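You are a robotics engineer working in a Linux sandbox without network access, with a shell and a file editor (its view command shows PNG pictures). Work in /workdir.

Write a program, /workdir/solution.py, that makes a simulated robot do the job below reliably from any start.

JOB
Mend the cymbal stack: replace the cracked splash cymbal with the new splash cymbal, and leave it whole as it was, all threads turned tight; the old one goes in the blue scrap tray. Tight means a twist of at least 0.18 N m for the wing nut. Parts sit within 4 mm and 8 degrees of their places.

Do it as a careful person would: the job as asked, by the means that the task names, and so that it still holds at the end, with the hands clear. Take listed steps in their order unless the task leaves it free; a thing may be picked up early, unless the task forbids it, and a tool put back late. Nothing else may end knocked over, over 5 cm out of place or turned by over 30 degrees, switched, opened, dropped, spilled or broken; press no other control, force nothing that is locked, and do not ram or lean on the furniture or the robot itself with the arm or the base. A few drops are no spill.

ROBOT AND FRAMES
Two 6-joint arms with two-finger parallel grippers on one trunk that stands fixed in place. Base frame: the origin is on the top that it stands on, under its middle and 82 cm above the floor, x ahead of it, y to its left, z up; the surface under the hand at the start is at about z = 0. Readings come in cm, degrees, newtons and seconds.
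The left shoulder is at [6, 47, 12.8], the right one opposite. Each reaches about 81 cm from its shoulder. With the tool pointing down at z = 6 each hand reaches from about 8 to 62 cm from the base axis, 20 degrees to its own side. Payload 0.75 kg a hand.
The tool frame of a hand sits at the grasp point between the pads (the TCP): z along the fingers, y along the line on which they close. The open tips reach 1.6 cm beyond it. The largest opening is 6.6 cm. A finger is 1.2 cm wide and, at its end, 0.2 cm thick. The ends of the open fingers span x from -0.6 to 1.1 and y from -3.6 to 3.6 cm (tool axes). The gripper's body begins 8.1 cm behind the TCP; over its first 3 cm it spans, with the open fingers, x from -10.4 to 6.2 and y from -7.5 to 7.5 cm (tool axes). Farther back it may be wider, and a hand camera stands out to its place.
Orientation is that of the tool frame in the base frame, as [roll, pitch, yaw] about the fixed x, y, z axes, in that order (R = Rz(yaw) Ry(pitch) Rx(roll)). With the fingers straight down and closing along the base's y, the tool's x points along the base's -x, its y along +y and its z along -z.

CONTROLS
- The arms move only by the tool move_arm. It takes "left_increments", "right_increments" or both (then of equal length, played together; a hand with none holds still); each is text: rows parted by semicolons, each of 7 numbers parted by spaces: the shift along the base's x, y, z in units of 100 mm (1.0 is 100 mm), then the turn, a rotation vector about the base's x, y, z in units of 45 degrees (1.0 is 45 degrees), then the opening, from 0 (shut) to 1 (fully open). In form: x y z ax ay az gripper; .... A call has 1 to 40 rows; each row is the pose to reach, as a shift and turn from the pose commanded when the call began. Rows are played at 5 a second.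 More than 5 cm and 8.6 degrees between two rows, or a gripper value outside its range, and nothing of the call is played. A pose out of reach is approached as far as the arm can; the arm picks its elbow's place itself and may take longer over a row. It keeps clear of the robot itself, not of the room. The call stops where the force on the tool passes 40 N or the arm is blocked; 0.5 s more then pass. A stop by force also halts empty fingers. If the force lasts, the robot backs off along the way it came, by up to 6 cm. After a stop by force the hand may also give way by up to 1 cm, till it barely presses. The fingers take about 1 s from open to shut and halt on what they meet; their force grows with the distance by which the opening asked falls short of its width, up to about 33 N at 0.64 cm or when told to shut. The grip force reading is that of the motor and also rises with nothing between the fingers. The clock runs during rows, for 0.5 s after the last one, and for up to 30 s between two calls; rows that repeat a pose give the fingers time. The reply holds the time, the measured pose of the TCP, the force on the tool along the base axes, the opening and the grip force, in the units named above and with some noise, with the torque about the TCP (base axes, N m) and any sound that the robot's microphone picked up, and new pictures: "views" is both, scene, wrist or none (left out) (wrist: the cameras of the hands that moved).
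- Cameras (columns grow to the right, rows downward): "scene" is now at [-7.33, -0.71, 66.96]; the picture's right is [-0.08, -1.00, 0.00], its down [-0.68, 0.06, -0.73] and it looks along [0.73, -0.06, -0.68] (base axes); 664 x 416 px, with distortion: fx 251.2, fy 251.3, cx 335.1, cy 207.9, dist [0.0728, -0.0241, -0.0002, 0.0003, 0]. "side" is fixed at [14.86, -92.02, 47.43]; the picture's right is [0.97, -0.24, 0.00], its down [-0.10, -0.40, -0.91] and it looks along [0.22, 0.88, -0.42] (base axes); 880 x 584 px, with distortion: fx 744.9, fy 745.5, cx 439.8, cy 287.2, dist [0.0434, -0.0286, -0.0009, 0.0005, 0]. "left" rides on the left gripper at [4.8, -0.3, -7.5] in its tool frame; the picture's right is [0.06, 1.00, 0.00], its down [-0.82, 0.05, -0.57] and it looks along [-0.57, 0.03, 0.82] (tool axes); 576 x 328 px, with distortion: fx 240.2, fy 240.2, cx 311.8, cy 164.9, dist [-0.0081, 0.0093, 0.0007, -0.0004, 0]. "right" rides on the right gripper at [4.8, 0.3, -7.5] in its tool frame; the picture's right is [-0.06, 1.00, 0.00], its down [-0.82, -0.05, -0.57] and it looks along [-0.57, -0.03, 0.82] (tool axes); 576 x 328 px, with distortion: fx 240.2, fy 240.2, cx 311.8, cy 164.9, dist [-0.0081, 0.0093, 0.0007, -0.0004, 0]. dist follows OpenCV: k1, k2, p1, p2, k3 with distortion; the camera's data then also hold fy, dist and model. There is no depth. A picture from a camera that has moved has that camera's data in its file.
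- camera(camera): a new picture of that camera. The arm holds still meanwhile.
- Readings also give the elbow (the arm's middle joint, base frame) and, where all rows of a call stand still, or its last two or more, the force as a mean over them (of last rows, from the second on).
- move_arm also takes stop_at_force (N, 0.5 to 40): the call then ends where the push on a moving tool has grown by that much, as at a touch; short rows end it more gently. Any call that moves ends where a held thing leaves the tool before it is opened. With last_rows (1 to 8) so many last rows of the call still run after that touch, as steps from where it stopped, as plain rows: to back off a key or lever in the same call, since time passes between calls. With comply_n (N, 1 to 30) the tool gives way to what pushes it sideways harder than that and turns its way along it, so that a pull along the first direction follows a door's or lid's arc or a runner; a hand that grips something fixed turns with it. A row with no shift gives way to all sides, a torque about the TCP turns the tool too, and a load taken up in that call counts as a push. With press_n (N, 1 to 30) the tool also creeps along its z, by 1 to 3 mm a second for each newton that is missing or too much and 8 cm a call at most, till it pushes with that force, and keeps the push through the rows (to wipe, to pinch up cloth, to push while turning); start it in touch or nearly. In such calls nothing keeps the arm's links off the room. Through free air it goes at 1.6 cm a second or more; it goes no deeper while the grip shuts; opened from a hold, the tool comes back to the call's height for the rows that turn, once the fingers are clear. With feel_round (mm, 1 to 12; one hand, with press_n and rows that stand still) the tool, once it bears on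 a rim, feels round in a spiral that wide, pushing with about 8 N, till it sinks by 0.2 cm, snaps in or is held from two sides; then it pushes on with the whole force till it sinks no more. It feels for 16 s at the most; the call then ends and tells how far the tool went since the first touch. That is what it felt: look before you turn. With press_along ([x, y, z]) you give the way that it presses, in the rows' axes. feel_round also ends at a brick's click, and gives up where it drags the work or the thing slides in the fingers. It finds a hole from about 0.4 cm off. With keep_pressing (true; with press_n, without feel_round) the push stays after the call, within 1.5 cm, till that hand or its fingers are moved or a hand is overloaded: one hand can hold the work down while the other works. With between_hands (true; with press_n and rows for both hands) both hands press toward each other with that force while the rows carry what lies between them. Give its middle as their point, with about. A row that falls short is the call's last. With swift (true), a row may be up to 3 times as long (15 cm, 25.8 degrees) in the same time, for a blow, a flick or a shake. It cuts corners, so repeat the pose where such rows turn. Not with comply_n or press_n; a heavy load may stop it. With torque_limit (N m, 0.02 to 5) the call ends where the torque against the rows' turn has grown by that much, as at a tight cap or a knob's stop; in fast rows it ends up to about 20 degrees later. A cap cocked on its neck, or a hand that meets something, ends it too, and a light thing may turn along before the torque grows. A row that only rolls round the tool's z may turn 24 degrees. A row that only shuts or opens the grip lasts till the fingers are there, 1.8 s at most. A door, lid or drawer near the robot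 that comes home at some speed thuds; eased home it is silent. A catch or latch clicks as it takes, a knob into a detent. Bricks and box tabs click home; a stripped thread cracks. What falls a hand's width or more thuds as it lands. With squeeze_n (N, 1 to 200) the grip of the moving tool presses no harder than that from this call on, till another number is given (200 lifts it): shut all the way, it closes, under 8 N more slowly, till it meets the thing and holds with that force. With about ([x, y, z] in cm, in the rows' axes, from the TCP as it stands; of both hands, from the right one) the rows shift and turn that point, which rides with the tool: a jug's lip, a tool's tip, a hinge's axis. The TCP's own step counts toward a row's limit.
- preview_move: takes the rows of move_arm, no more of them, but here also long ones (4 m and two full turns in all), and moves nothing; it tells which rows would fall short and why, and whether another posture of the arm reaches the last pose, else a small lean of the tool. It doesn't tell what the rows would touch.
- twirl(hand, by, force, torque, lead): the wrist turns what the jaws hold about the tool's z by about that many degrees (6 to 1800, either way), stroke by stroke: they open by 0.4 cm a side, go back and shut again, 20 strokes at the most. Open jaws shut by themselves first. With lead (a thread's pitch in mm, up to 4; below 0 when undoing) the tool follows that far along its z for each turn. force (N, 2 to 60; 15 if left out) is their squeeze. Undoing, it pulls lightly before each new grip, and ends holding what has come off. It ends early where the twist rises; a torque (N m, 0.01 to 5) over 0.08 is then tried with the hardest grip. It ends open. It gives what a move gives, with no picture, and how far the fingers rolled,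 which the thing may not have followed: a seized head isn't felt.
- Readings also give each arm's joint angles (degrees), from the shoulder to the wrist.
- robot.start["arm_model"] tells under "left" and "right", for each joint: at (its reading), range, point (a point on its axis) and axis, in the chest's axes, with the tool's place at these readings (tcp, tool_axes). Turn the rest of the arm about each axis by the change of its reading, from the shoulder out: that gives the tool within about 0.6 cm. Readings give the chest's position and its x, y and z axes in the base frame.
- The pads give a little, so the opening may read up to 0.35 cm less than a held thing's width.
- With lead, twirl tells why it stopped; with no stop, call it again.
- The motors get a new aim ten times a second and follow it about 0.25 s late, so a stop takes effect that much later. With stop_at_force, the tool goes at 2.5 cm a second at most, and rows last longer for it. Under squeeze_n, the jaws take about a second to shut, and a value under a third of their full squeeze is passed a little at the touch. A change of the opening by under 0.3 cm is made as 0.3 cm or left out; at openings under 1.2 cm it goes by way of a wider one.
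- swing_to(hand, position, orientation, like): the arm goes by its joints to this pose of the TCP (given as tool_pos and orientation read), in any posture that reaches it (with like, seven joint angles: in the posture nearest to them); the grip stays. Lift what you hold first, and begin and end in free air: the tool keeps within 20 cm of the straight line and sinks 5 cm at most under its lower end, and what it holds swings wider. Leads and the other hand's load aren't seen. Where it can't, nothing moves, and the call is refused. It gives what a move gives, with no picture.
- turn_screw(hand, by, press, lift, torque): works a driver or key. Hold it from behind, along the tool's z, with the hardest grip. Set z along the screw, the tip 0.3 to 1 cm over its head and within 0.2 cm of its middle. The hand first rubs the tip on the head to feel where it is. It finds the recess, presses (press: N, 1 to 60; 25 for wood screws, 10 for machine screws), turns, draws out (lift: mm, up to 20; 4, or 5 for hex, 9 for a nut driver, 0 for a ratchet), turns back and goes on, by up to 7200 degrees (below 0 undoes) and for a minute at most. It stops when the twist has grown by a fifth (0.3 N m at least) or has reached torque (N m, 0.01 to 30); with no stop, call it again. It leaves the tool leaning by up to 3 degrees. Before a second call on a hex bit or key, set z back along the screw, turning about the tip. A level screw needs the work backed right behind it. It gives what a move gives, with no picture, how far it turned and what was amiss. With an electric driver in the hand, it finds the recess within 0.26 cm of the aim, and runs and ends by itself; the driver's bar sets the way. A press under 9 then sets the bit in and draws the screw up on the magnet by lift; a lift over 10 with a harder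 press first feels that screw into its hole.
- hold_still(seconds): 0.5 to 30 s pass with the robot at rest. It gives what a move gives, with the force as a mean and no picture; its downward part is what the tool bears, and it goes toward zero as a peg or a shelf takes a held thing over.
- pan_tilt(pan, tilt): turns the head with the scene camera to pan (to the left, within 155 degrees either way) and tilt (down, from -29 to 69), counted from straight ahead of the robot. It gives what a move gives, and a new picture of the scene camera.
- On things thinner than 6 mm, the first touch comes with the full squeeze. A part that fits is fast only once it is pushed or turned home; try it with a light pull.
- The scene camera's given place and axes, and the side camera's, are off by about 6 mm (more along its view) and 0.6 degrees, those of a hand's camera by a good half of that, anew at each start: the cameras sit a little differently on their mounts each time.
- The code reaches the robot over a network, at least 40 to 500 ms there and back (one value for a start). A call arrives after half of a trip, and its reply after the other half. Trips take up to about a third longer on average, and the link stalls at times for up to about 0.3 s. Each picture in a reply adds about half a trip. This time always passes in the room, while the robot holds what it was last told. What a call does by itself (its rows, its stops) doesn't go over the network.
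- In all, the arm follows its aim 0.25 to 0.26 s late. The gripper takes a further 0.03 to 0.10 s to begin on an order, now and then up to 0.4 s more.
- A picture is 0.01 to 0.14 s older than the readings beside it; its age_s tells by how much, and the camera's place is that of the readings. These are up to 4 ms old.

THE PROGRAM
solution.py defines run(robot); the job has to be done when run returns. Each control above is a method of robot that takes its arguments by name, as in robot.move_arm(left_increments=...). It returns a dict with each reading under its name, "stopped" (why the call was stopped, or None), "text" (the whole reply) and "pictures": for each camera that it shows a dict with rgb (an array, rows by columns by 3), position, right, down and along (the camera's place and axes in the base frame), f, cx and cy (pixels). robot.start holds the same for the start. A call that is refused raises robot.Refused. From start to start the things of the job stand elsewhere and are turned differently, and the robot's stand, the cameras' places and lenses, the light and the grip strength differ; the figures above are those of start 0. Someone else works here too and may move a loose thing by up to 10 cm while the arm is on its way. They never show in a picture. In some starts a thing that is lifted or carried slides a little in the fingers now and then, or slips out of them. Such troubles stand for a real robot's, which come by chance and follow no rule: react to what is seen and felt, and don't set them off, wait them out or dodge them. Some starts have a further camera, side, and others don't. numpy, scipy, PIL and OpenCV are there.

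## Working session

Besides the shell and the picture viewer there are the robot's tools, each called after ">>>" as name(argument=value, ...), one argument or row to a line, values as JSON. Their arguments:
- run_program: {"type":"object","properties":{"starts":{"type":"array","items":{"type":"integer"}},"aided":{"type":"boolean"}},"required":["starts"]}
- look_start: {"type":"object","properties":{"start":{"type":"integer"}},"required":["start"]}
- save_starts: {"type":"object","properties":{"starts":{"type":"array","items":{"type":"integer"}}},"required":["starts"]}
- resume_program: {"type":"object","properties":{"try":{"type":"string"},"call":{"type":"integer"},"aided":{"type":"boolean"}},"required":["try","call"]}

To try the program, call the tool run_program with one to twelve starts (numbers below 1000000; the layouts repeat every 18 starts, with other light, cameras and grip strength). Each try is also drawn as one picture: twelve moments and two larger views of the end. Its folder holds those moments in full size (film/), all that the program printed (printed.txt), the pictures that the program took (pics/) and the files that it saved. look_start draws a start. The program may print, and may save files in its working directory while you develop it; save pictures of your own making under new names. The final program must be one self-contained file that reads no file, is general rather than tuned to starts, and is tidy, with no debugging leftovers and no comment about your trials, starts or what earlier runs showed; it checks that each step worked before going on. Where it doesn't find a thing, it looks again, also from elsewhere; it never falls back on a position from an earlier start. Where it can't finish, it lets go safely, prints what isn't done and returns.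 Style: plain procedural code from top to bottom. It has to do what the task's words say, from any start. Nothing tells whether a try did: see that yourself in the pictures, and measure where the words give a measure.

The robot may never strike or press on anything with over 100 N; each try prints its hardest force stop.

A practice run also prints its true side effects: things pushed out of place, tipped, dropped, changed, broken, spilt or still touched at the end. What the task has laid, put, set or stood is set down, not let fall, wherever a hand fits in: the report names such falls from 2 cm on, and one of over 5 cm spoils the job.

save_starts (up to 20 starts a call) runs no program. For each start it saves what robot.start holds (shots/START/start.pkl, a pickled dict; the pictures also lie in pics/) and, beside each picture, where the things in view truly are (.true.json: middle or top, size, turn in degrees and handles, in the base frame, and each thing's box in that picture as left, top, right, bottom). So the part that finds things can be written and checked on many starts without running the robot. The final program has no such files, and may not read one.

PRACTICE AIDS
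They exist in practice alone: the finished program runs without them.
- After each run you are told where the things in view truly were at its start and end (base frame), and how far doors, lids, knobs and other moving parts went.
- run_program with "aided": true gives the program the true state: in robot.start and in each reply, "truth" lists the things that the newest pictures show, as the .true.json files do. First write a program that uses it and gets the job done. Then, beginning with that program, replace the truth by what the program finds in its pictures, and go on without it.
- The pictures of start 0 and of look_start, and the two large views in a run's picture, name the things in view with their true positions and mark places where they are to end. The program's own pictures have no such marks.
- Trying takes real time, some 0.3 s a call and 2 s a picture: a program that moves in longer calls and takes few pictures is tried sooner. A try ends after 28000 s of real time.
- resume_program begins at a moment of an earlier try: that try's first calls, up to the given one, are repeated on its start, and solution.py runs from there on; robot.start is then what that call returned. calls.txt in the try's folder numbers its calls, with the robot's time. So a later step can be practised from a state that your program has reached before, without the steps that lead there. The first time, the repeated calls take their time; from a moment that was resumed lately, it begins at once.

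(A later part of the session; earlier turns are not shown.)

```bash
cd /workdir && cat src/a_head.py src/b_arm.py src/c_room.py
```

```text
"""Mend the cymbal stack.

The stack is taken apart from the top (wing nut, bell cymbal, red felt, cracked splash), the
cracked splash is laid in the scrap tray, and the stack is built up again with the new splash.

Lengths are in cm and angles in degrees. A pose is a 4 x 4 matrix in the base frame. The joints
read a few degrees wrong, so each arm first learns its errors by looking at the cymbals.
"""
from itertools import product
from types import SimpleNamespace

import cv2
import numpy as np
from scipy.spatial import ConvexHull
from scipy.spatial.transform import Rotation

UP = np.array([0.0, 0.0, 1.0])
HANDS = ("left", "right")

# The parts. Places on the board are counted from the foot of the stand's rod, with x away from
# the robot; heights of a part are counted from its lowest point.
MAT_MIDDLE, MAT_SIZE, MAT_TOP = (-2.5, -0.5), (27.6, 73.7), 0.8
TRAY_MIDDLE, TRAY_WIDTH, TRAY_FLOOR, TRAY_TOP = (-2.5, -25.0), 23.4, 1.2, 3.5
NEW_PEG, SPARE_PEG = (1.0, 26.0), (-12.5, 13.0)
ROD_TOP = 13.0
NEW_RIM, SPLASH_RIM, FELT_SEAT, BELL_RIM, NUT_SEAT = 4.24, 6.15, 8.4, 9.13, 11.0
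SPLASH = SimpleNamespace(radius=10.0, height=2.2, slope=10.0)
BELL = SimpleNamespace(radius=7.0, height=1.85, slope=12.0)
THREAD_PITCH, THREAD_LENGTH = 0.125, 0.76
# The wrist's reading (N m) at which the nut counts as firm: 0.18, the wrist's friction and a margin.
FIRM = 0.3


class Unfinished(Exception):
    """The job cannot go on."""


class Missed(Exception):
    """A step did not work and can be tried again."""


# ---------------------------------------------------------------------------------- geometry

def unit(v):
    return np.asarray(v, float) / (np.linalg.norm(v) + 1e-12)


def cross(a, b):
    return np.array([a[1] * b[2] - a[2] * b[1], a[2] * b[0] - a[0] * b[2], a[0] * b[1] - a[1] * b[0]])


def rotation(vector):
    return cv2.Rodrigues(np.radians(np.asarray(vector, float)))[0]


def rotation_vector(matrix):
    return Rotation.from_matrix(matrix[:3, :3]).as_rotvec(degrees=True)


def pose_of(place=(0, 0, 0), axes=np.eye(3)):
    pose = np.eye(4)
    pose[:3, :3], pose[:3, 3] = axes, place
    return pose


def inverse(pose):
    return pose_of(-pose[:3, 3] @ pose[:3, :3], pose[:3, :3].T)


def carry(pose, points):
    return np.asarray(points, float) @ pose[:3, :3].T + pose[:3, 3]


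def shifted(pose, shift):
    return pose_of(pose[:3, 3] + shift, pose[:3, :3])


def turning(vector, pivot=(0, 0, 0)):
    axes = rotation(vector)
    return pose_of(pivot - axes @ np.asarray(pivot, float), axes)


def nudge(change, pivot):
    """The motion that turns by change[3:] about the pivot and shifts by change[:3]."""
    return shifted(turning(change[3:], pivot), change[:3])


def change_of(motion, pivot):
    return np.r_[carry(motion, pivot) - pivot, rotation_vector(motion)]


def difference(goal, pose):
    return np.r_[goal[:3, 3] - pose[:3, 3], rotation_vector(goal[:3, :3] @ pose[:3, :3].T)]


def between(first, last, share):
    return nudge(difference(last, first) * share, first[:3, 3]) @ first


def axes_from(z, x):
    z = unit(z)
    x = unit(x - z * np.dot(x, z))
    return np.column_stack([x, cross(z, x), z])


def heading(azimuth):
    return np.array([np.cos(np.radians(azimuth)), np.sin(np.radians(azimuth)), 0.0])


def azimuth_of(v):
    return np.degrees(np.arctan2(v[1], v[0]))


def angle_between(a, b):
    return np.degrees(np.arctan2(np.linalg.norm(cross(a, b)), np.dot(a, b)))


def angle_about(axis, a, b):
    return np.degrees(np.arctan2(axis @ cross(a, b), a @ b - (a @ axis) * (b @ axis)))


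def tool_axes(azimuth, pitch, roll):
    """Fingers toward the azimuth, pitched down; the camera is below at roll 0 and left at 90."""
    z = heading(azimuth) * np.cos(np.radians(pitch)) - UP * np.sin(np.radians(pitch))
    left = heading(azimuth + 90)
    return axes_from(z, cross(left, z) * np.cos(np.radians(roll)) + left * np.sin(np.radians(roll)))


# -------------------------------------------------------------------------------- the arms

JOINTS = [0, 1, 3, 4, 5, 6]
# Half the band within which friction keeps each joint from following its command.
PLAY = np.array([0.12, 0.58, 0.42, 0.16, 0.16, 0.18])
# How far each joint gives under the weight of a level upper arm, forearm and hand.
GIVE = np.array([[0, 0.9, 0, 0, 0, 0], [0, 0.55, 0.4, 0, 0, 0], [0, 0.15, 0.08, 0.48, 0.25, 0]])
# Likely size of an arm's errors: joint zeros, its foot's shift and lean, the camera's mount.
ERROR_SIZE = np.array([1.2, 1.0, 1.0, 3.0, 2.0, 2.0, 0.7, 0.7, 0.3, 0.4, 0.4, 0.3, 0.3, 0.3, 0.35, 0.35, 0.35])


def chain(arm, angles):
    """The tool's pose at these joint angles, with a point on each joint's axis and the axes."""
    motion, points, axes = np.eye(4), [], []
    for point, axis, angle in zip(arm.points, arm.axes, angles):
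        points.append(carry(motion, point))
        axes.append(motion[:3, :3] @ axis)
        motion = motion @ turning(axis * angle, point)
    return motion @ arm.tool, np.array(points), np.array(axes)


def jacobian(arm, angles):
    tool, points, axes = chain(arm, angles)
    return np.vstack([np.radians(np.cross(axes, tool[:3, 3] - points)).T, axes.T])


def droop(arm, angles):
    tool, points, axes = chain(arm, angles)
    links = np.array([unit(points[2] - points[1]), unit(points[4] - points[2]), tool[:3, 2]])
    return (GIVE * (np.cross(UP, links) @ axes.T)).sum(axis=0)


def footing(arm, errors):
    return nudge(np.r_[errors[6:11], 0], arm.points[0])


def true_tool(arm, angles=None, errors=None):
    angles = arm.angles if angles is None else angles
    errors = arm.errors if errors is None else errors
    return footing(arm, errors) @ chain(arm, angles + errors[:6])[0]


def true_camera(arm, angles, errors):
    return true_tool(arm, angles, errors) @ nudge(errors[11:], arm.mount[:3, 3]) @ arm.mount


def angles_for(arm, pose):
    """The joint readings at which the tool truly has this pose, or None."""
    pose = inverse(footing(arm, arm.errors)) @ pose
    shoulder, elbow, wrist = arm.points[[1, 2, 4]]
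    upper, fore, hand = elbow - shoulder, wrist - elbow, arm.tool[:3, 3] - wrist
    reach = pose[:3, 3] - pose[:3, 2] * np.linalg.norm(hand) - shoulder
    bend = (reach @ reach - upper @ upper - fore @ fore) / (2 * np.linalg.norm(upper) * np.linalg.norm(fore))
    if abs(bend) > 1:
        return None
    axes, q = arm.axes, np.zeros(6)
    q[0] = angle_about(axes[0], cross(axes[1], UP), reach)
    q[2] = np.degrees(np.arccos(bend)) - angle_about(axes[2], upper, fore)
    q[1] = angle_about(axes[1], upper + rotation(axes[2] * q[2]) @ fore, rotation(-axes[0] * q[0]) @ reach)
    rest = chain(arm, q)[0][:3, :3]
    rest = arm.tool[:3, :3] @ rest.T @ pose[:3, :3] @ arm.tool[:3, :3].T
    q[4] = angle_between(hand, rest @ hand)
    q[3] = angle_about(axes[3], rotation(axes[4] * q[4]) @ hand, rest @ hand)
    q[5] = angle_about(axes[5], axes[4], rotation(-axes[4] * q[4]) @ rotation(-axes[3] * q[3]) @ rest @ axes[4])
    for _ in range(2):
        slope = jacobian(arm, q)
        q += np.linalg.solve(slope.T @ slope + 1e-4 * np.eye(6), slope.T @ difference(pose, chain(arm, q)[0]))
    q -= arm.errors[:6]
    return q if (q > arm.limits[:, 0]).all() and (q < arm.limits[:, 1]).all() else None


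def set_up_arm(start, name):
    model = start["arm_model"][name]
    chest = pose_of(start["chest position"], axes_from(start["chest axes"][2], np.array(start["chest axes"][0])))
    arm = SimpleNamespace(name=name, side=1 if name == "left" else -1, limits=np.array(model["range"])[JOINTS])
    arm.points = carry(chest, np.array(model["point"])[JOINTS])
    arm.axes = np.array([chest[:3, :3] @ unit(model["axis"][i]) for i in JOINTS])
    arm.tool = chest @ pose_of(model["tcp"], axes_from(model["tool_axes"][2], np.array(model["tool_axes"][0])))
    at = np.array(model["at"])[JOINTS]
    arm.tool, arm.points, arm.axes = chain(arm, -at)
    arm.mount = inverse(chain(arm, at)[0]) @ given_pose(start["pictures"][name])
    arm.errors, arm.spread, arm.sightings = np.zeros(len(ERROR_SIZE)), np.diag(ERROR_SIZE ** 2), []
    arm.command, arm.in_step = at, False
    arm.opening, arm.held = 1.0, None
    return arm


def take_readings(cell, reply):
    """Keeps a reply's readings; the tool's place refines the coarsely rounded joint angles."""
    cell.reply = reply
    for arm in cell.arms.values():
        angles = np.array(reply[arm.name + "_joint angles"])[JOINTS]
        slope = jacobian(arm, angles)[:3]
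        miss = reply[arm.name + "_tool_pos"] - chain(arm, angles)[0][:3, 3]
        arm.angles = angles + slope.T @ np.linalg.solve(slope @ slope.T + 0.1 * np.eye(3), miss)
        arm.width = reply[arm.name + "_gripper_width"]
        arm.force = np.array(reply[arm.name + "_ft_force"])  #dev
        if arm.held and arm.width < arm.held.gripped_width / 2:
            trace("LOST", arm.held.name, arm.width, carry(true_tool(arm), arm.held.in_hand[:3, 3]))  #dev
            let_go(arm, None)
    return reply


def let_go(arm, pose):
    """Notes that the hand's part now rests at this pose, or somewhere unknown."""
    arm.held.pose, arm.held.last_place = pose, carry(true_tool(arm), arm.held.in_hand[:3, 3])
    arm.held = None


def send_rows(cell, arm, commands, openings, **options):
    """Plays commanded joint angles as rows. Returns why the call was stopped, or None."""
    first, openings = chain(arm, arm.command)[0], np.broadcast_to(openings, len(commands))
    rows, turn = [], np.zeros(3)
    for angles, opening in zip(commands, openings):
        change = difference(chain(arm, angles)[0], first)
        turn = min(change[3:], change[3:] - 360 * unit(change[3:]), key=lambda v: np.linalg.norm(v - turn))
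        rows.append(np.r_[change[:3] / 10, turn / 45, opening])
    text = "; ".join(" ".join(f"{value:.5f}" for value in row) for row in rows)
    part = arm.held
    reply = take_readings(cell, cell.robot.move_arm(views="none", **{arm.name + "_increments": text}, **options))
    arm.command, arm.opening = commands[-1], openings[-1]
    if reply["stopped"] or np.abs(arm.command - arm.angles).max() > 6:
        arm.command, arm.in_step = arm.angles - droop(arm, arm.angles), False
    if part and not arm.held:
        raise Missed(f"the {part.name} slipped out of the fingers")
    return reply["stopped"]


def get_in_step(cell, arm):
    """Rows count from the commanded pose, which is unknown after a stop: this sets it anew."""
    position, orientation, angles = (cell.reply[f"{arm.name}_{key}"] for key in ("tool_pos", "orientation", "joint angles"))
    arm.command, arm.in_step = arm.angles, True
    take_readings(cell, cell.robot.swing_to(hand=arm.name, position=position, orientation=orientation, like=angles))


def play(cell, arm, path, opening=None):
    """Leads the joints through a list of angles, each command ahead by the joint's friction band."""
    lead = np.clip(arm.command + droop(arm, arm.angles) - arm.angles, -PLAY, PLAY)
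    commands = [arm.command]
    for before, angles in zip([arm.angles] + list(path), path):
        lead = np.clip(lead + 4 * (angles - before), -PLAY, PLAY)
        commands += in_rows(arm, commands[-1], angles - droop(arm, angles) + lead, 4.5, 7.0)
    commands = commands[1:] + commands[-1:]
    while commands:
        count = 1
        while count < min(40, len(commands)) and angle_turned(arm, arm.command, commands[count]) < 110:
            count += 1
        stopped = send_rows(cell, arm, commands[:count], arm.opening if opening is None else opening)
        if stopped:
            return stopped
        commands = commands[count:]
    return None


def angle_turned(arm, first, last):
    return np.linalg.norm(difference(chain(arm, last)[0], chain(arm, first)[0])[3:])


def in_rows(arm, first, last, step=3.0, turn=6.0):
    """A straight line in joint space, cut into rows."""
    parts = 1 + int(np.abs(last - first).max() / 15)
    poses = [chain(arm, angles)[0] for angles in np.linspace(first, last, parts + 1)]
    steps = np.linalg.norm([difference(b, a).reshape(2, 3) for a, b in zip(poses, poses[1:])], axis=2)
    return list(np.linspace(first, last, 2 + int(parts * (steps / [step, turn]).max()))[1:])


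def line_of(arm, poses, step):
    """Joint angles along straight lines from the present pose through these poses."""
    path, before = [], true_tool(arm)
    for pose in poses:
        change = difference(pose, before)
        count = int(np.ceil(max(np.linalg.norm(change[:3]) / step, np.linalg.norm(change[3:]) / min(5, 4 * step), 1)))
        path += [angles_for(arm, between(before, pose, (k + 1) / count)) for k in range(count)]
        before = pose
    if any(angles is None for angles in path) or np.abs(np.diff([arm.angles] + path, axis=0)).max() > 40:
        raise Missed(f"the {arm.name} arm cannot follow a line that the step needs")
    return path


def glide(cell, arm, *poses, step=1.0, opening=None):
    if play(cell, arm, line_of(arm, poses, step), opening):
        raise Missed(f"the {arm.name} hand met something in its way")


def settle(cell, arm, pose, within=(0.08, 0.08, 0.25), point=(0, 0, 0)):
    """Trims the joints until this point of the tool is within these distances of its place.

    The shoulder and the elbow move in jerks, so they are left alone where the others can do it.
    """
    point, allowed = np.asarray(point, float), np.r_[within, 1.2, 1.2, 1.2]
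    for attempt in range(12):
        tool = true_tool(arm)
        miss = change_of(pose @ inverse(tool), carry(tool, point)) / allowed
        if np.abs(miss).max() < 1:
            return True
        slope = jacobian(arm, arm.angles)
        slope[:3] += np.cross(np.radians(slope[3:]).T, tool[:3, :3] @ point).T
        for used in ([1, 0, 0, 1, 1, 1], [1, 0, 1, 1, 1, 1], [1, 1, 0, 1, 1, 1], [1, 1, 1, 1, 1, 1]):
            effect = slope * used / allowed[:, None]
            trim = np.linalg.solve(effect.T @ effect + 0.2 * np.eye(6), effect.T @ miss)
            if np.abs(miss - effect @ trim).max() < 0.65:
                break
        ahead = arm.command + droop(arm, arm.angles) - arm.angles
        slack = np.sign(trim) * np.maximum(0, 0.9 * PLAY - np.sign(trim) * ahead)
        change = np.where(np.abs(trim) > 0.04, slack + 0.75 * trim, 0)
        shares = np.linspace(0, 1, 4 + int(np.abs(change).max()))[1:]
        if send_rows(cell, arm, [arm.command + change * share for share in [*shares, 1]], arm.opening):
            break
    trace("settle failed", miss)  #dev
    return False


def twist_of(arm, angles=None):
    """The last joint's angle, counted clockwise as seen from behind the hand."""
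    return (arm.angles if angles is None else angles)[5] * np.sign(arm.axes[5] @ arm.tool[:3, 2])


def roll(cell, arm, angle, step=15.0, rests=1, **options):
    """Turns the last joint alone, clockwise as seen from behind the hand."""
    count = max(1, int(np.ceil(abs(angle) / (step if arm.in_step else min(step, 8)))))
    turns = np.outer(np.minimum(np.arange(count + rests) + 1, count) / count, np.eye(6)[5] * twist_of(arm, [angle] * 6))
    return send_rows(cell, arm, arm.command + turns, arm.opening, **options)


def set_fingers(cell, arm, opening, rows=2, **options):
    return send_rows(cell, arm, [arm.command] * rows, opening, **options)


# ---------------------------------------------------------------------- keeping clear of things

# Points on the hand's surface in the tool frame: rail, cameras and wrist.
HAND_POINTS = np.array(
    [(x, y, z) for x in (-2.4, 2.4) for y in (-7.5, -3.7, 0, 3.7, 7.5) for z in (-7.9, -10.9)]
    + [(x, y, z) for x in (-10.4, -7) for y in (-2.5, 2.5) for z in (-9, -14.5)]
    + [(6.2, y, z) for y in (-1.3, 1.3) for z in (-7, -10)]
    + [(x, y, z) for x in (-3.2, 3.2) for y in (-3, 3) for z in (-14, -18, -22)], float)
# Sections through a finger: z, the span along x, and the thickness outward from the pad.
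FINGER_SECTIONS = np.array([(-6.2, -2.4, 2.6, 2.5), (-4.2, -2.0, 3.0, 2.5), (-1.5, -1.4, 1.8, 1.3), (1.7, -0.45, 0.95, 0.25)])
FINGER = np.array([(np.interp(z, *FINGER_SECTIONS.T[[0, x]]), out * np.interp(z, *FINGER_SECTIONS.T[[0, 3]]), z)
                   for z in (1.7, 0.7, -0.4, -1.5, -2.8, -4.2, -6.2) for x in (1, 2) for out in (0, 1)])


def finger_points(width, side):
    return (FINGER + [0, width / 2, 0]) * [1, side, 1]


def cylinder_gap(points, middle, radius, low, high):
    across = np.hypot(points[:, 0] - middle[0], points[:, 1] - middle[1]) - radius
    along = np.maximum(low - points[:, 2], points[:, 2] - high)
    return np.where((across > 0) & (along > 0), np.hypot(across, along), np.maximum(across, along))


def rod_gap(points, first, last, radius):
    share = np.clip((points - first) @ (last - first) / np.sum((last - first) ** 2), 0, 1)
    return np.linalg.norm(points - first - share[:, None] * (last - first), axis=1) - radius


def part_gap(part, points):
    local = carry(inverse(part.pose), points)
    out = np.hypot(local[:, 0], local[:, 1])
    top = np.interp(out, [3.0, 4.5, part.radius], [part.height, 0.6 * part.height, 0.2]) if part.is_cymbal else part.height
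    return cylinder_gap(local, (0, 0), part.radius, 0, top)


def hand_points(arm, tool, fingers=True):
    points = [HAND_POINTS]
    if fingers:
        points += [finger_points(max(arm.width, 6.6 * arm.opening), side) for side in (1, -1)]
        if arm.held:
            points.append(carry(arm.held.in_hand, arm.held.hull))
    return carry(tool, np.vstack(points))


def things_gap(cell, points, but=None):
    """How far these points stay from the stand, the pegs, the tray's walls and the parts."""
    local = carry(inverse(cell.board), points)
    gaps = [cylinder_gap(local, (0, 0), 6.6, 0, 3.5), cylinder_gap(local, (0, 0), 0.6, 0, ROD_TOP),
            cylinder_gap(local, NEW_PEG, 1.6, 0, 7.5), cylinder_gap(local, SPARE_PEG, 1.6, 0, 6.5)]
    x, y, z = carry(inverse(cell.tray), points).T
    gaps.append(np.maximum(np.abs(np.maximum(np.abs(x), np.abs(y)) - TRAY_WIDTH / 2 + 0.1) - 0.2, z - TRAY_TOP))
    gaps += [part_gap(part, points) for part in cell.parts if part.pose is not None and part is not but]
    return min(gap.min() for gap in gaps)


def floor_under(cell, points):
    in_tray = np.abs(carry(inverse(cell.tray), points)[..., :2]).max(axis=-1) < TRAY_WIDTH / 2
    on_mat = (np.abs(carry(inverse(cell.board), points)[..., :2] - MAT_MIDDLE) < np.array(MAT_SIZE) / 2).all(axis=-1)
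    return np.where(in_tray, TRAY_FLOOR, np.where(on_mat, MAT_TOP, 0.0))


def room_gap(cell, points):
    """How far these points stay from the table, the things on it, the leaflet, the wall and the mast."""
    x, y, z = carry(inverse(cell.board), points).T
    gaps = [z - MAT_TOP, rod_gap(points, np.zeros(3), cell.mast_top, 3.0), cylinder_gap(points, (0, 0), 5.5, 0, 9),
            np.maximum.reduce([0.83 * (13 - x) + 0.55 * z, z - 27, np.abs(y) - 34]), 33 - x]
    gaps += [cylinder_gap(points, arm.points[0], 11, 0, 9) for arm in cell.arms.values()]
    return min(things_gap(cell, points), *(gap.min() for gap in gaps))


def clearance(cell, arm, angles, fingers=True):
    """The least room that the arm has at these angles; joints near a limit count as little room."""
    tool = true_tool(arm, angles)
    points = hand_points(arm, tool, fingers)
    joints = chain(arm, angles)[1]
    gaps = [room_gap(cell, points), room_gap(cell, joints[2:5]) - 3.5,
            rod_gap(points, joints[0], joints[1], 5.0).min(), rod_gap(points, joints[1], joints[2], 3.5).min(),
            (angles[4] - 12) / 2, (117 - angles[4]) / 2, (angles[2] - 20) / 2, (158 - angles[2]) / 2,
            (angles - arm.limits[:, 0]).min() / 2, (arm.limits[:, 1] - angles).min() / 2]
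    other = other_arm(cell, arm)
    joints = chain(other, other.angles)[1]
    gaps += [rod_gap(points, joints[i], joints[j], 4.5).min() for i, j in ((1, 2), (2, 4))]
    others = hand_points(other, true_tool(other), fingers)
    gaps.append(np.sqrt(((points[:, None] - others) ** 2).sum(axis=2).min()) - 2)
    return min(gaps)


def other_arm(cell, arm):
    return cell.arms["left" if arm.name == "right" else "right"]


def line_is_clear(cell, arm, first, last, least):
    """The line keeps 2.5 cm of room; near an end, no less than that end has."""
    count = int(np.abs((last - first) * [1, 1, 1, 0.5, 0.5, 0.3]).max() / 2.5) + 2
    for k in sorted(range(1, count), key=lambda k: k % 4):
        wanted = min(2.5, least[0] - 0.2 + 0.3 * k, least[1] - 0.2 + 0.3 * (count - k))
        if clearance(cell, arm, first + (last - first) * k / count) < wanted:
            return False
    return True


def route(cell, arm, goal):
    """Corners in joint space of a clear way to the goal, or None."""
    first = arm.angles
    room = clearance(cell, arm, first), clearance(cell, arm, goal)
    if line_is_clear(cell, arm, first, goal, room):
        return [goal]
    chance = np.random.default_rng(0)
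    ends = [[], []]
    for attempt in range(400):
        via = between(true_tool(arm, first), true_tool(arm, goal), chance.uniform(-0.1, 1.1))
        via = nudge(np.r_[chance.normal([0, 0, 8], 5), chance.normal(0, 12, 3)], via[:3, 3]) @ via
        via = angles_for(arm, via) if attempt % 2 else first + (goal - first) * chance.uniform() + chance.normal(
            [0, -8, -8, 0, 0, 0], 15)
        if via is None or clearance(cell, arm, via) < 3:
            continue
        reached = line_is_clear(cell, arm, first, via, (room[0], 3)), line_is_clear(cell, arm, via, goal, (3, room[1]))
        if all(reached):
            return [via, goal]
        for end in (0, 1):
            if reached[end]:
                ends[end].append(via)
                for partner in ends[1 - end][:3]:
                    if line_is_clear(cell, arm, via, partner, (3, 3)):
                        return [via, partner, goal] if end == 0 else [partner, via, goal]
    return None


def travel(cell, arm, pose, opening=None):
    """Takes the tool to the pose by a clear way."""
    for attempt in range(3):
        if not arm.in_step:
            get_in_step(cell, arm)
        goal = angles_for(arm, pose)
        corners = None if goal is None else route(cell, arm, goal)
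        if corners is None:
            trace("no route", arm.angles, goal, clearance(cell, arm, arm.angles), goal is not None and clearance(cell, arm, goal))  #dev
            break
        step = 2.0 if arm.held else 3.0
        path = sum((in_rows(arm, a, b, step) for a, b in zip([arm.angles] + corners, corners)), [])
        stopped = play(cell, arm, path, opening)
        if not stopped and np.linalg.norm(true_tool(arm)[:3, 3] - pose[:3, 3]) < 1.5:
            return
    raise Missed(f"the {arm.name} arm finds no clear way")
```

```bash
cd /workdir && cat src/d_see.py src/d_see_parts.py
```

```text
# ------------------------------------------------------------------------------------ seeing

def given_pose(picture):
    return pose_of(picture["position"], axes_from(picture["along"], np.asarray(picture["right"], float)))


def view_of(picture, pose):
    shade = picture["rgb"].astype(np.float32) / 255
    return SimpleNamespace(
        pose=pose, focal=np.array([picture["f"], picture.get("fy", picture["f"])]),
        middle=np.array([picture["cx"], picture["cy"]]), lens=np.asarray(picture.get("dist", np.zeros(5)), float),
        shade=cv2.GaussianBlur(shade, (0, 0), 0.7), light=cv2.GaussianBlur(shade ** 2.2, (0, 0), 0.7),
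        covered=np.zeros(shade.shape[:2], np.uint8))


def project(view, points):
    x, y, z = np.moveaxis(carry(inverse(view.pose), points), -1, 0)
    x, y = x / np.maximum(z, 0.01), y / np.maximum(z, 0.01)
    k1, k2, p1, p2, k3 = view.lens
    r2 = np.minimum(x * x + y * y, 3.0)
    scale = 1 + r2 * (k1 + r2 * (k2 + r2 * k3))
    bent = [x * scale + 2 * p1 * x * y + p2 * (r2 + 2 * x * x), y * scale + p1 * (r2 + 2 * y * y) + 2 * p2 * x * y]
    return np.stack(bent, axis=-1) * view.focal + view.middle


def ray_through(view, pixel):
    flat = cv2.undistortPoints(((np.asarray(pixel, float) - view.middle) / view.focal).reshape(1, 1, 2),
                               np.eye(3), view.lens)
    return view.pose[:3, :3] @ unit(np.r_[flat.ravel(), 1])


def point_at_height(view, pixel, height):
    ray = ray_through(view, pixel)
    return view.pose[:3, 3] + ray * (height - view.pose[2, 3]) / ray[2]


def cover(view, points, margin):
    """Marks the part of the picture that these points span as not to be used."""
    points = points[carry(inverse(view.pose), points)[:, 2] > 0.8]
    if len(points) > 2:
        hull = cv2.convexHull(np.clip(project(view, points), -3000, 3000).round().astype(np.int32))
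        cv2.fillConvexPoly(view.covered, hull, 1)
        cv2.polylines(view.covered, [hull], True, 1, 2 * margin)


def cover_robot(cell, view, own=None):
    for arm in cell.arms.values():
        tool = true_tool(arm)
        for side in (1, -1):
            cover(view, carry(tool, finger_points(arm.width, side)), 4 if arm is own else 2)
        if arm is not own:
            cover(view, carry(tool, HAND_POINTS[:20]), 2)
            cover(view, carry(tool, HAND_POINTS[20:]), 2)
            joints = chain(arm, arm.angles)[1]
            box = 3.0 * np.array(list(product((-1, 1), repeat=3)))
            for first, last in ((1, 2), (2, 4)):
                cover(view, np.vstack([joints[first] + box, joints[last] + box]), 2)


def look(cell, name):
    """A new picture, with the camera's true pose as well as it is known."""
    picture = cell.robot.camera(camera=name)["pictures"][name]
    arm = cell.arms.get(name)
    if arm:
        read = given_pose(picture) @ inverse(arm.mount)
        miss = difference(read, chain(arm, arm.angles)[0])
        slope = jacobian(arm, arm.angles)
        arm.angles = arm.angles + np.linalg.solve(slope.T @ slope + 0.01 * np.eye(6), slope.T @ miss)
        view = view_of(picture, true_camera(arm, arm.angles, arm.errors))
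        view.angles = arm.angles
    else:
        view = view_of(picture, cell.head_error @ given_pose(picture))
    cover_robot(cell, view, arm)
    return view


def sample(image, pixels):
    flat = pixels.reshape(-1, 2).astype(np.float32)
    padded = np.vstack([flat, np.zeros((-len(flat) % 1000, 2), np.float32)]).reshape(-1, 1000, 2)
    values = cv2.remap(image, padded, None, cv2.INTER_LINEAR, borderMode=cv2.BORDER_CONSTANT)
    return values.reshape(len(padded) * 1000, -1)[:len(flat)].reshape(*pixels.shape[:-1], -1)


def in_sight(view, points):
    pixels = project(view, points)
    size = np.array(view.covered.shape[::-1])
    seen = ((pixels > 3) & (pixels < size - 4)).all(axis=-1) & (carry(inverse(view.pose), points)[..., 2] > 1)
    columns, rows = np.moveaxis(np.clip(pixels, 0, size - 1).round().astype(int), -1, 0)
    return seen & (view.covered[rows, columns] == 0)


# An outline is an array of points on edges, each paired with a point a little farther along.

def ring(pose, radius, height=0.0, count=90):
    angles = np.linspace(0, 2 * np.pi, count, endpoint=False)[:, None] + [0, 0.01 / radius]
    return carry(pose, np.stack([radius * np.cos(angles), radius * np.sin(angles), height + 0 * angles], axis=-1))


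def segment(first, last, count):
    first, last = np.asarray(first, float), np.asarray(last, float)
    shares = (np.arange(count)[:, None] + 0.5) / count + [0, 0.01 / np.linalg.norm(last - first)]
    return first + shares[..., None] * (last - first)


def rectangle(pose, size, height, count, corner=0.0):
    x, y = size[0] / 2, size[1] / 2
    sides = [segment((x * s, (corner - y) * s, height), (x * s, (y - corner) * s, height), count) for s in (1, -1)]
    sides += [segment(((x - corner) * s, y * s, height), ((corner - x) * s, y * s, height), count) for s in (1, -1)]
    return carry(pose, np.vstack(sides))


def behind_disc(eye, points, pose, radius):
    eye, points = carry(inverse(pose), eye), carry(inverse(pose), points)
    share = -eye[2] / (points[:, 2] - eye[2] + 1e-9)
    hits = eye + share[:, None] * (points - eye)
    return (share > 0) & (share < 0.99) & (np.hypot(hits[:, 0], hits[:, 1]) < radius)


def behind_solid(eye, points, solid):
    rate = (points - eye) @ solid.planes[:, :3].T
    share = -(solid.planes[:, :3] @ eye + solid.planes[:, 3] + 0.04) / (rate + 1e-12)
    return np.where(rate < 0, share, 0).max(axis=1) < np.minimum(np.where(rate < 0, 1, share).min(axis=1), 1)


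def behind_part(eye, points, part, pose):
    if part.is_cymbal:
        return behind_disc(eye, points, pose, part.radius) | behind_disc(
            eye, points, pose @ pose_of(UP * 0.7 * part.height), 3.2)
    eye, points = carry(inverse(pose), eye), carry(inverse(pose), points)
    return np.any([behind_solid(eye, points, solid) for solid in part.solids], axis=0)


def unhidden(cell, view, outline, but=None):
    """Drops the points that lie behind a part."""
    for part in cell.parts:
        pose = pose_now(cell, part)
        if pose is not None and part is not but:
            outline = outline[~behind_part(view.pose[:3, 3], outline[:, 0], part, pose)]
    return outline


def silhouette(eye, solid):
    rays = solid.corners - eye
    flat = rays @ axes_from(rays.mean(axis=0), np.array([0.31, 0.57, 0.76]))
    loop = solid.corners[ConvexHull(flat[:, :2] / flat[:, 2:]).vertices]
    return np.vstack([segment(a, b, 1 + int(np.linalg.norm(b - a) / 0.25)) for a, b in zip(loop, np.roll(loop, 1, axis=0))])


def outline_of(view, part, pose):
    """The edges that the part would show at this pose."""
    if part.is_cymbal:
        return ring(pose, part.radius, count=150)
    eye = carry(inverse(pose), view.pose[:3, 3])
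    edges = np.vstack([silhouette(eye, solid) for solid in part.solids] + [part.creases])
    edges = edges[np.sort(np.unique((edges[:, 0] / 0.08).round(), axis=0, return_index=True)[1])]
    return carry(pose, edges[~behind_part(eye, edges[:, 0], part, np.eye(4))])


def holder_of(cell, part):
    return next((arm for arm in cell.arms.values() if arm.held is part), None)


def pose_now(cell, part):
    holder = holder_of(cell, part)
    return true_tool(holder) @ part.in_hand if holder else part.pose


def pixels_and_normals(view, outline):
    pixels = project(view, outline)
    along = pixels[..., 1, :] - pixels[..., 0, :]
    along /= np.linalg.norm(along, axis=-1, keepdims=True) + 1e-12
    return pixels[..., 0, :], along[..., ::-1] * [1, -1]


def edge_directions(view, blur):
    """Per pixel, the doubled direction of the edge there, as a vector of length up to 1."""
    tone = cv2.GaussianBlur(np.log(view.shade + 0.08), (0, 0), blur)
    gx, gy = cv2.Sobel(tone, -1, 1, 0) / 8, cv2.Sobel(tone, -1, 0, 1) / 8
    energy = (gx * gx + gy * gy).sum(axis=2)
    gain = np.minimum(np.sqrt(energy) * blur / 0.12, 1) / (energy + 1e-9) * (view.covered == 0)
    return np.dstack([(gx * gx - gy * gy).sum(axis=2) * gain, 2 * (gx * gy).sum(axis=2) * gain]).astype(np.float32)


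def agreement(field, pixels, normals):
    """How well outlines (along the last axis) lie on edges of their own direction."""
    found = sample(field, pixels)
    x, y = normals[..., 0], normals[..., 1]
    along = found[..., 0] * (x * x - y * y) + found[..., 1] * 2 * x * y
    return (along + along * along / (np.linalg.norm(found, axis=-1) + 1e-6) - 0.5 * np.linalg.norm(found, axis=-1)).sum(-1)


def moved_points(points, changes, pivot):
    """The points after each of many small motions."""
    turns = np.radians(changes[:, 3:]).reshape(-1, *[1] * (points.ndim - 1), 3)
    once = np.cross(turns, points - pivot)
    return points + changes[:, :3].reshape(turns.shape) + once + np.cross(turns, once) / 2


def search_outline(view, outline, spread, pivot):
    """The motion, among many likely ones, that lays the outline best on the picture's edges."""
    chance = np.random.default_rng(0)
    outline = outline[::max(1, len(outline) // 160)]
    root = np.linalg.cholesky(spread + 1e-8 * np.eye(6))
    draws = chance.normal(size=(2500, 6)) * 1.2
    for blur, width in ((3.5, 0.35), (2.5, 0.18), (2.0, 0.08), (1.5, 0)):
        scores = agreement(edge_directions(view, blur),
                           *pixels_and_normals(view, moved_points(outline, draws @ root.T, pivot)))
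        best = draws[np.argsort(0.1 * (draws ** 2).sum(axis=1) - scores)[:25]]
        draws = np.vstack([best, np.repeat(best, 24, axis=0) + chance.normal(size=(600, 6)) * width])
    return root @ best[0]


def nearest_edges(view, pixels, normals, reach):
    """The offset along each normal to the best edge within reach, and that edge's contrast."""
    offsets = np.arange(-reach - 1, reach + 1.01, 0.5)
    line = pixels[:, None] + offsets[:, None] * normals[:, None]
    beside = normals[:, None, ::-1] * [1, -1]
    light = sum(sample(view.light, line + k * beside) for k in (-1.2, 0, 1.2)) / 3
    steps = np.linalg.norm(light[:, 2:] - light[:, :-2], axis=2)
    contrast = steps / (np.linalg.norm(light[:, 1:-1], axis=2) + 0.02)
    peak = (steps[:, 1:-1] >= steps[:, :-2]) & (steps[:, 1:-1] >= steps[:, 2:])
    merit = peak * (np.minimum(contrast, 0.2) + 0.1 * contrast)[:, 1:-1] * np.exp(-0.5 * (offsets[2:-2] / reach) ** 2)
    best, rows = merit.argmax(axis=1) + 1, np.arange(len(pixels))
    a, b, c = steps[rows, best - 1], steps[rows, best], steps[rows, best + 1]
    fine = np.clip(0.25 * (a - c) / np.minimum(a - 2 * b + c, -1e-9), -0.5, 0.5)
    return offsets[best + 1] + fine, contrast[rows, best] * (merit.max(axis=1) > 0)


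def fit_outline(view, outline, spread, pivot, search=True):
    """Moves the outline onto the picture's edges; spread is the covariance of likely motions.

    Returns the motion, the information that the picture gives on it, and the share and the
    number of the visible points that then lie on an edge.
    """
    change = search_outline(view, outline, spread, pivot) if search and len(outline) else np.zeros(6)
    prior = np.linalg.inv(spread + 1e-8 * np.eye(6))
    for reach, tolerance in ((5, 2.0), (4, 1.5), (3, 1.0), (2, 0.6), (2, 0.4), (2, 0.4), (2, 0.4)):
        moved = carry(nudge(change, pivot), outline)
        moved = moved[in_sight(view, moved[:, 0])]
        if len(moved) < 12:
            return SimpleNamespace(motion=np.eye(4), information=np.zeros((6, 6)), share=0.0, count=0, miss=1.0)
        pixels, normals = pixels_and_normals(view, moved)
        offsets, contrast = nearest_edges(view, pixels, normals, reach)
        nudged = project(view, moved_points(moved[:, 0], 1e-3 * np.eye(6), pivot + change[:3]))
        slope = ((nudged - pixels) * normals).sum(axis=2).T / 1e-3
        step = np.zeros(6)
        for _ in range(4):
            weights = np.minimum(contrast / 0.1, 1) ** 2 / (1 + ((offsets - slope @ step) / tolerance) ** 2) / tolerance
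            information = slope.T @ (weights[:, None] * slope)
            step = np.linalg.solve(information + prior, slope.T @ (weights * offsets) - prior @ change)
        change = change + step
    on_edge = (np.abs(offsets) < 0.9) & (contrast > 0.05)
    return SimpleNamespace(motion=nudge(change, pivot), information=information, share=on_edge.mean(),
                           count=on_edge.sum(), miss=np.minimum(np.abs(offsets), 1).mean())


def spread_of(*sizes, axes=np.eye(3)):
    turn = np.kron(np.eye(2), axes)
    return turn @ np.diag(np.array(sizes, float) ** 2) @ turn.T


# ------------------------------------------------------------------------------------- the parts

def solid_of(corners):
    return SimpleNamespace(corners=corners, planes=np.unique(ConvexHull(corners).equations.round(4), axis=0))


def drum(radius, low, high):
    count = 12 + 4 * int(radius * 4)
    return solid_of(np.vstack([ring(np.eye(4), radius, height, count)[:, 0] for height in (low, high)]))


def circles(*sizes):
    return np.vstack([ring(np.eye(4), radius, height, 12 + 4 * int(radius * 4)) for radius, height in sizes])


def cymbal(name, shape, seat):
    rings = ((1, 0, 18), (0.65, 0.3, 12), (0.3, 0.6, 6), (0.01, 1, 1))
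    hull = np.vstack([ring(np.eye(4), out * shape.radius, up * shape.height, count)[:, 0] for out, up, count in rings])
    return SimpleNamespace(name=name, seat=seat, hull=hull, is_cymbal=True, entry=shape.height - 0.1, **vars(shape))


def small_part(name, seat, solids, creases, squeeze):
    corners = np.vstack([solid.corners for solid in solids])
    radius, height = np.hypot(corners[:, 0], corners[:, 1]).max(), corners[:, 2].max()
    hull = np.vstack([ring(np.eye(4), radius, z, 6)[:, 0] for z in (0, height)])
    return SimpleNamespace(name=name, seat=seat, hull=hull, is_cymbal=False, entry=0.0, radius=radius, height=height,
                           solids=solids, creases=creases, squeeze=squeeze)


def squashed(part, share):
    """The soft part as it looks when it is pressed to this share of its width."""
    solids = [solid_of(solid.corners * [1, share, 1]) for solid in part.solids]
    return small_part(part.name, part.seat, solids, part.creases * [1, share, 1], part.squeeze)


def set_up_parts(cell):
    """A part's frame has its origin under its middle and z along its hole; the nut's wings lie along y."""
    wings = [solid_of(np.array(list(product((-0.22, 0.22), (0.85 * side, 2.57 * side), (0.85, 2.7))))) for side in (1, -1)]
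    cell.nut = small_part("wing nut", NUT_SEAT, [drum(1.6, 0, 0.35), drum(0.9, 0.35, 2.0)] + wings,
                          circles((0.9, 2.0), (0.42, 2.0), (0.42, 0)), squeeze=200)
    cell.felt = small_part("red felt", FELT_SEAT, [drum(1.7, 0, 2.4)],
                           circles((1.7, 0), (1.7, 2.4), (0.56, 0), (0.56, 2.4)), squeeze=2.5)
    cell.bell = cymbal("bell cymbal", BELL, BELL_RIM)
    cell.cracked = cymbal("cracked splash", SPLASH, SPLASH_RIM)
    cell.new = cymbal("new splash", SPLASH, SPLASH_RIM)
    cell.parts = [cell.nut, cell.bell, cell.felt, cell.cracked, cell.new]
    cell.order = [cell.new, cell.felt, cell.bell, cell.nut]
    cell.tight = False


def on_board(cell, x, y, z):
    return cell.board @ pose_of((x, y, z))


def lay_out(cell, board):
    """Puts all things where they belong on a board with this pose."""
    cell.board = board
    cell.tray = on_board(cell, *TRAY_MIDDLE, 0)
    for part in cell.parts:
        part.pose = on_board(cell, *NEW_PEG, NEW_RIM) if part is cell.new else on_board(cell, 0, 0, part.seat)
        part.last_place = part.pose[:3, 3]


def entry_of(cell, part):
    """Where the rod enters the part, counted from the rod's foot."""
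    return carry(inverse(cell.board) @ pose_now(cell, part), UP * part.entry)


def round_rod(cell, part):
    x, y, z = entry_of(cell, part)
    return np.hypot(x, y) < 0.7 and 5 < z < ROD_TOP - 0.4


def on_rod(cell, part):
    return part.pose is not None and round_rod(cell, part)


def lean_of(part):
    return angle_between(part.pose[:3, 2], UP)


def in_tray(cell, part):
    if part.pose is None:
        return False
    pose = inverse(cell.tray) @ part.pose
    return np.abs(pose[:2, 3]).max() < 2.2 and pose[2, 3] < TRAY_FLOOR + 0.7 and angle_between(pose[:3, 2], UP) < 5
```

```bash
cd /workdir && cat src/e_learn.py src/f_find.py
```

```text
# ----------------------------------------------------- finding the board, learning the arms' errors

def mat_outline(cell):
    return rectangle(on_board(cell, *MAT_MIDDLE, 0), MAT_SIZE, MAT_TOP - 0.08, 28)


def tray_outline(cell):
    return rectangle(cell.tray, (TRAY_WIDTH, TRAY_WIDTH), TRAY_TOP, 15, 2.0)


def landmarks(cell, view):
    """The edges of the mat and the rims of the cymbals that rest at known places."""
    mat = mat_outline(cell)
    mat = mat[~behind_disc(view.pose[:3, 3], mat[:, 0], cell.tray @ pose_of(UP * TRAY_TOP), 13.5)]
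    rims = [ring(part.pose, part.radius) for part in cell.parts if part.is_cymbal and part.pose is not None]
    return unhidden(cell, view, np.vstack([mat] + rims))


def find_board_in(cell, view):
    """Looks for the stack's two rims on a grid of places, then for the board's turn about them."""
    field = edge_directions(view, 2.0)
    rims = np.vstack([ring(np.eye(4), BELL.radius, BELL_RIM, 30), ring(np.eye(4), SPLASH.radius, SPLASH_RIM, 30)])
    places = np.array(list(product(np.arange(12, 60, 0.7), np.arange(-35, 35, 0.7), [0.0])))
    scores = agreement(field, *pixels_and_normals(view, rims + places[:, None, None]))
    guesses = []
    for _ in range(4):
        place = places[scores.argmax()]
        scores[np.linalg.norm(places - place, axis=1) < 4] = -np.inf
        for yaw in np.arange(-45, 45, 1.0):
            lay_out(cell, pose_of(place, rotation(UP * yaw)))
            guesses.append((agreement(field, *pixels_and_normals(view, landmarks(cell, view))), cell.board))
    lay_out(cell, max(guesses, key=lambda guess: guess[0])[1])
    fit = fit_outline(view, landmarks(cell, view), spread_of(0.6, 0.6, 0.6, 0.6, 0.6, 1.0), cell.board[:3, 3])
    if fit.share < 0.6 or fit.count < 150:
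        return False
    seen = fit.motion @ cell.board
    levelling = turning(np.degrees(cross(seen[:3, 2], UP)), view.pose[:3, 3])
    cell.head_error = shifted(levelling, -UP * (levelling @ seen)[2, 3])
    lay_out(cell, cell.head_error @ seen)
    view.pose = cell.head_error @ view.pose
    return True


def find_board(cell):
    for pan, tilt in ((0, 55), (15, 50), (-15, 50), (0, 42), (0, 65)):
        take_readings(cell, cell.robot.pan_tilt(pan=pan, tilt=tilt))
        cell.head_error = np.eye(4)
        view = look(cell, "scene")
        cell.mast_top = view.pose[:3, 3] - [2, 0, 0]
        if find_board_in(cell, view):
            return view
    raise Unfinished("the cymbal stack was not found")


def camera_slope(arm, angles, pivot):
    """How the camera moves with each of the arm's errors, as a motion about the pivot."""
    back = inverse(true_camera(arm, angles, arm.errors))
    return np.column_stack([change_of(true_camera(arm, angles, arm.errors + 1e-3 * e) @ back, pivot) / 1e-3
                            for e in np.eye(len(ERROR_SIZE))])


# What a single picture's pose may differ by from the arm's model.
JITTER = spread_of(0.04, 0.04, 0.04, 0.08, 0.08, 0.08)


def refit_errors(arm):
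    for _ in range(3):
        information, pull = np.diag(ERROR_SIZE ** -2.0), -arm.errors / ERROR_SIZE ** 2
        for angles, camera, pivot, weight in arm.sightings:
            miss = change_of(camera @ inverse(true_camera(arm, angles, arm.errors)), pivot)
            slope = camera_slope(arm, angles, pivot)
            trust = 1 / (1 + miss @ weight @ miss / 40) if len(arm.sightings) > 3 else 1
            information += trust * slope.T @ weight @ slope
            pull += trust * slope.T @ weight @ miss
        arm.errors, arm.spread = arm.errors + np.linalg.solve(information, pull), np.linalg.inv(information)


def learn_from(cell, arm, view):
    """Fits a hand camera's picture to the landmarks and improves the arm's model with it."""
    pivot = true_tool(arm, view.angles)[:3, 3]
    slope = camera_slope(arm, view.angles, pivot)
    spread = slope @ arm.spread @ slope.T + 16 * JITTER
    for stage in range(2):
        fit = fit_outline(view, landmarks(cell, view), spread * (1, 4)[stage], pivot, search=stage == 0)
        if fit.share < 0.65 or fit.count < 80:
            view.pose = true_camera(arm, view.angles, arm.errors)
            print("rejected", fit.share, fit.count)  #dev
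            return False
        view.pose = inverse(fit.motion) @ view.pose
    weight = np.linalg.inv(np.linalg.inv(fit.information + 1e-3 * np.eye(6)) + JITTER)
    trace("learn", arm.name, miss=change_of(view.pose @ inverse(true_camera(arm, view.angles, arm.errors)), pivot), share=fit.share, count=fit.count)  #dev
    arm.sightings.append((view.angles, view.pose, pivot, weight))
    refit_errors(arm)
    return True


def aimed_at(target, axes, distance, aside=20.0):
    """The tool pose with these axes whose camera sees the target above the fingertips."""
    sight = axes @ [-np.sin(np.radians(aside)), 0, np.cos(np.radians(aside))]
    return pose_of(target - distance * sight - axes @ [4.8, 0, -7.5], axes)


def rest_pose(arm):
    return pose_of((24, 37 * arm.side, 30), tool_axes(0, 90, 0))


def learn_arm(cell, arm):
    """Looks at the cymbals from many postures, like those that the work needs."""
    stack = on_board(cell, 0, 0, 7)[:3, 3]
    outward = azimuth_of(stack - arm.points[0])
    inward = -90 * arm.side
    beside = on_board(cell, *(NEW_PEG if arm.side > 0 else (0, -8)), 5)[:3, 3]
    stations = [(stack, (outward, 75, 0), 30), (stack, (outward, 85, 100), 22), (stack, (outward, 85, -100), 22),
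                (stack, (inward, 55, 90), 24), (stack, (inward, 30, 90 * -arm.side), 28),
                (beside, (inward, 40, 90 * -arm.side), 26), (beside, (inward, 45, 90 * arm.side), 24),
                (stack, (inward, 35, 90 * arm.side), 24), (stack, (outward, 60, 160), 24),
                (stack, (outward + 40 * arm.side, 65, 0), 22)]
    for target, (azimuth, pitch, roll), distance in stations:
        for farther, lean in product((0, 4, 8), (0, -12, 12, -25)):
            pose = aimed_at(target, tool_axes(azimuth, pitch + lean, roll), distance + farther)
            angles = angles_for(arm, pose)
            if angles is not None and clearance(cell, arm, angles) > 3.5:
                travel(cell, arm, pose)
                learn_from(cell, arm, look(cell, arm.name))
                break
    if len(arm.sightings) < 5:
        raise Unfinished(f"the {arm.name} hand's camera does not make out the cymbals")


# ------------------------------------------------------------------------- finding the parts again

def fit_part(cell, view, part, guesses, spread, pivot=None, shape=None, search=True):
    """The pose near one of these at which the part lies on the picture's edges, and how well it does."""
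    fits = []
    for searching, pose in product((False, True) if search else (False,), guesses):
        middle = carry(pose, UP * part.height / 2) if pivot is None else pivot
        for stage in (searching, False):
            outline = unhidden(cell, view, outline_of(view, shape or part, pose), but=part)
            fit = fit_outline(view, outline, spread, middle, stage)
            pose = fit.pose = fit.motion @ pose
        fit.good = fit.share > (0.7 if part.is_cymbal else 0.5) and fit.count > 40
        fit.good &= part is not cell.felt or redness(view, carry(pose, UP * 1.6)) > 0.1
        fits.append(fit)
        if fit.good and fit.share > 0.93:
            break
    fit = max(fits, key=lambda fit: (fit.good, fit.share))
    trace("fit", part.name, carry(inverse(cell.board), fit.pose[:3, 3]), rotation_vector(fit.pose), share=fit.share, n=fit.count, miss=fit.miss)  #dev
    return fit


def redness(view, points):
    red, green, blue = np.moveaxis(sample(cv2.blur(view.shade, (5, 5)), project(view, points)), -1, 0)
    return (red - 2 * green + blue) / (red + 0.02)


def see_again(cell, view, part, shift=0.4, lean=2.0, guesses=None):
    """Corrects the pose of a resting part from a picture. Tells whether the part is there."""
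    spread = spread_of(shift, shift, 0.2, lean, lean, 10 if part is cell.nut else 0.01)
    fit = fit_part(cell, view, part, guesses or [part.pose], spread)
    note(cell, "again", view, part, fit.pose)  #dev
    if fit.good:
        part.pose, part.last_place = fit.pose, fit.pose[:3, 3]
    return fit.good


def see_held(cell, arm):
    """Measures how the part sits in the fingers: a cymbal from the head, the others from the hand."""
    part = arm.held
    view = look(cell, "scene" if part.is_cymbal else arm.name)
    tool = true_tool(arm)
    pivot, pose = carry(tool, UP * 0.6), tool @ part.in_hand
    fits = []
    for wide in (1, 3):
        sizes = (0.3, 0.1, 0.3, 2.0, 2.0, 1.0) if part.is_cymbal else (0.15, 0.03, 0.15, 0.7, 3.0, 1.0)
        spread = spread_of(*np.multiply(sizes, wide), axes=tool[:3, :3])
        shape = squashed(part, 0.92) if part is cell.felt else part
        fits.append(fit_part(cell, view, part, [pose], spread, pivot, shape))
        if fits[-1].share > 0.8:
            break
    fit = max(fits, key=lambda fit: fit.share)
    if part is cell.felt:
        fits = [fit_part(cell, view, part, [fit.pose], spread, pivot, squashed(part, share), search=False)
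                for share in np.arange(0.83, 1.0, 0.02)]
        fit = min(fits, key=lambda fit: fit.miss)
    note(cell, "held", view, part, fit.pose)  #dev
    trace("held change", change_of(inverse(tool) @ fit.pose @ inverse(part.in_hand), part.in_hand[:3, 3]))  #dev
    if fit.good:
        part.in_hand = inverse(tool) @ fit.pose
    return fit.good


def resting_axes(cell, part):
    """The ways in which the part may lie on a flat top, each with the height of its origin."""
    if part is cell.nut:
        return [(rotation(UP * spin), 0.0) for spin in range(0, 180, 15)]
    return [(np.eye(3), 0.0)]


def poses_on_rod(cell, part):
    spins = range(0, 180, 30) if part is cell.nut else [0]
    return [on_board(cell, 0, 0, part.seat + rise) @ turning(UP * spin) for spin in spins for rise in (0, 0.7)]


def search_view(cell, view, part, around, reach):
    """Tries the part's outline at all places near this one and fits it at the likeliest."""
    field = edge_directions(view, 2.0)
    tile = np.array(list(product(np.arange(-3, 3, 0.3), np.arange(-3, 3, 0.3), [0.0])))
    steps = np.arange(-round(reach / 6), round(reach / 6) + 1) * 6
    guesses = []
    for middle in np.array(list(product(steps + around[0], steps + around[1], [0.0]))):
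        places = middle + tile
        places[:, 2] = floor_under(cell, places)
        places = places[in_sight(view, places + UP)]
        if part is cell.felt and len(places):
            places = places[redness(view, places + UP * 1.6) > 0.1]
        for axes, height in resting_axes(cell, part) if len(places) else []:
            outline = outline_of(view, part, pose_of(places.mean(axis=0) + UP * height, axes)) - places.mean(axis=0)
            outline = outline[::1 + len(outline) // 70]
            scores = agreement(field, *pixels_and_normals(view, outline + places[:, None, None])) / len(outline)
            guesses.append((scores.max(), pose_of(places[scores.argmax()] + UP * height, axes)))
    guesses.sort(key=lambda guess: -guess[0])
    trace("guesses", [(round(float(g[0]), 2), carry(inverse(cell.board), g[1][:3, 3]).round(1).tolist()) for g in guesses[:4]])  #dev
    return bool(guesses) and see_again(cell, view, part, 0.25, 1.0, [pose for score, pose in guesses[:4]])


def look_from(cell, arm, target, distance, turns=(0, 30, -30, 60, -60)):
    """A picture of the target by this hand's camera, or None if the hand cannot get there."""
    outward = azimuth_of(target - arm.points[0])
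    for turn, pitch, roll in product(turns, (65, 80, 50, 35), (0, 180)):
        pose = aimed_at(target, tool_axes(outward + turn, pitch, roll), distance, 25)
        angles = angles_for(arm, pose)
        if angles is not None and clearance(cell, arm, angles) > 3:
            travel(cell, arm, pose)
            return look(cell, arm.name)
    return None


def find_part(cell, part):
    """Looks for a part that is not where it was: on the rod, near its last place, then all over."""
    part.pose = None
    free = [arm for arm in cell.arms.values() if not arm.held]
    around = part.last_place * [1, 1, 0] + UP
    for arm in free:
        set_fingers(cell, arm, 1.0)
    stations = [(around, 28, (0, 30, -30)), (around, 30, (50, 70)), (around, 30, (-50, -70))]
    stations += [(on_board(cell, x, y, 1)[:3, 3], 32, (0, 30, -30)) for x in (-14, 4) for y in (0, -22, 22)]
    for target, distance, turns in stations:
        arm = min(free, key=lambda arm: np.linalg.norm(target - arm.points[0]))
        view = look_from(cell, arm, target, distance, turns)
        if view is None:
            continue
        if np.linalg.norm(carry(inverse(cell.board), around)[:2]) < 3:
            if see_again(cell, view, part, 0.15, 4, poses_on_rod(cell, part)) and on_rod(cell, part):
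                return
            part.pose = None
        if search_view(cell, view, part, target, 18):
            return
    raise Unfinished(f"the {part.name} was not found again")


def see_tray(cell):
    """Corrects the tray's pose from the head's picture. Tells how far it had moved, or None."""
    view = look(cell, "scene")
    for shift, turn in ((0.4, 1.5), (4, 10)):
        outline = unhidden(cell, view, tray_outline(cell))
        fit = fit_outline(view, outline, spread_of(shift, shift, 0.05, 0.1, 0.1, turn), cell.tray[:3, 3])
        trace("tray", change_of(fit.motion, cell.tray[:3, 3]), share=fit.share, n=fit.count)  #dev
        if fit.share > 0.65 and fit.count > 20:
            before, cell.tray = cell.tray, fit.motion @ cell.tray
            return np.linalg.norm(cell.tray[:3, 3] - before[:3, 3])
    return None
```

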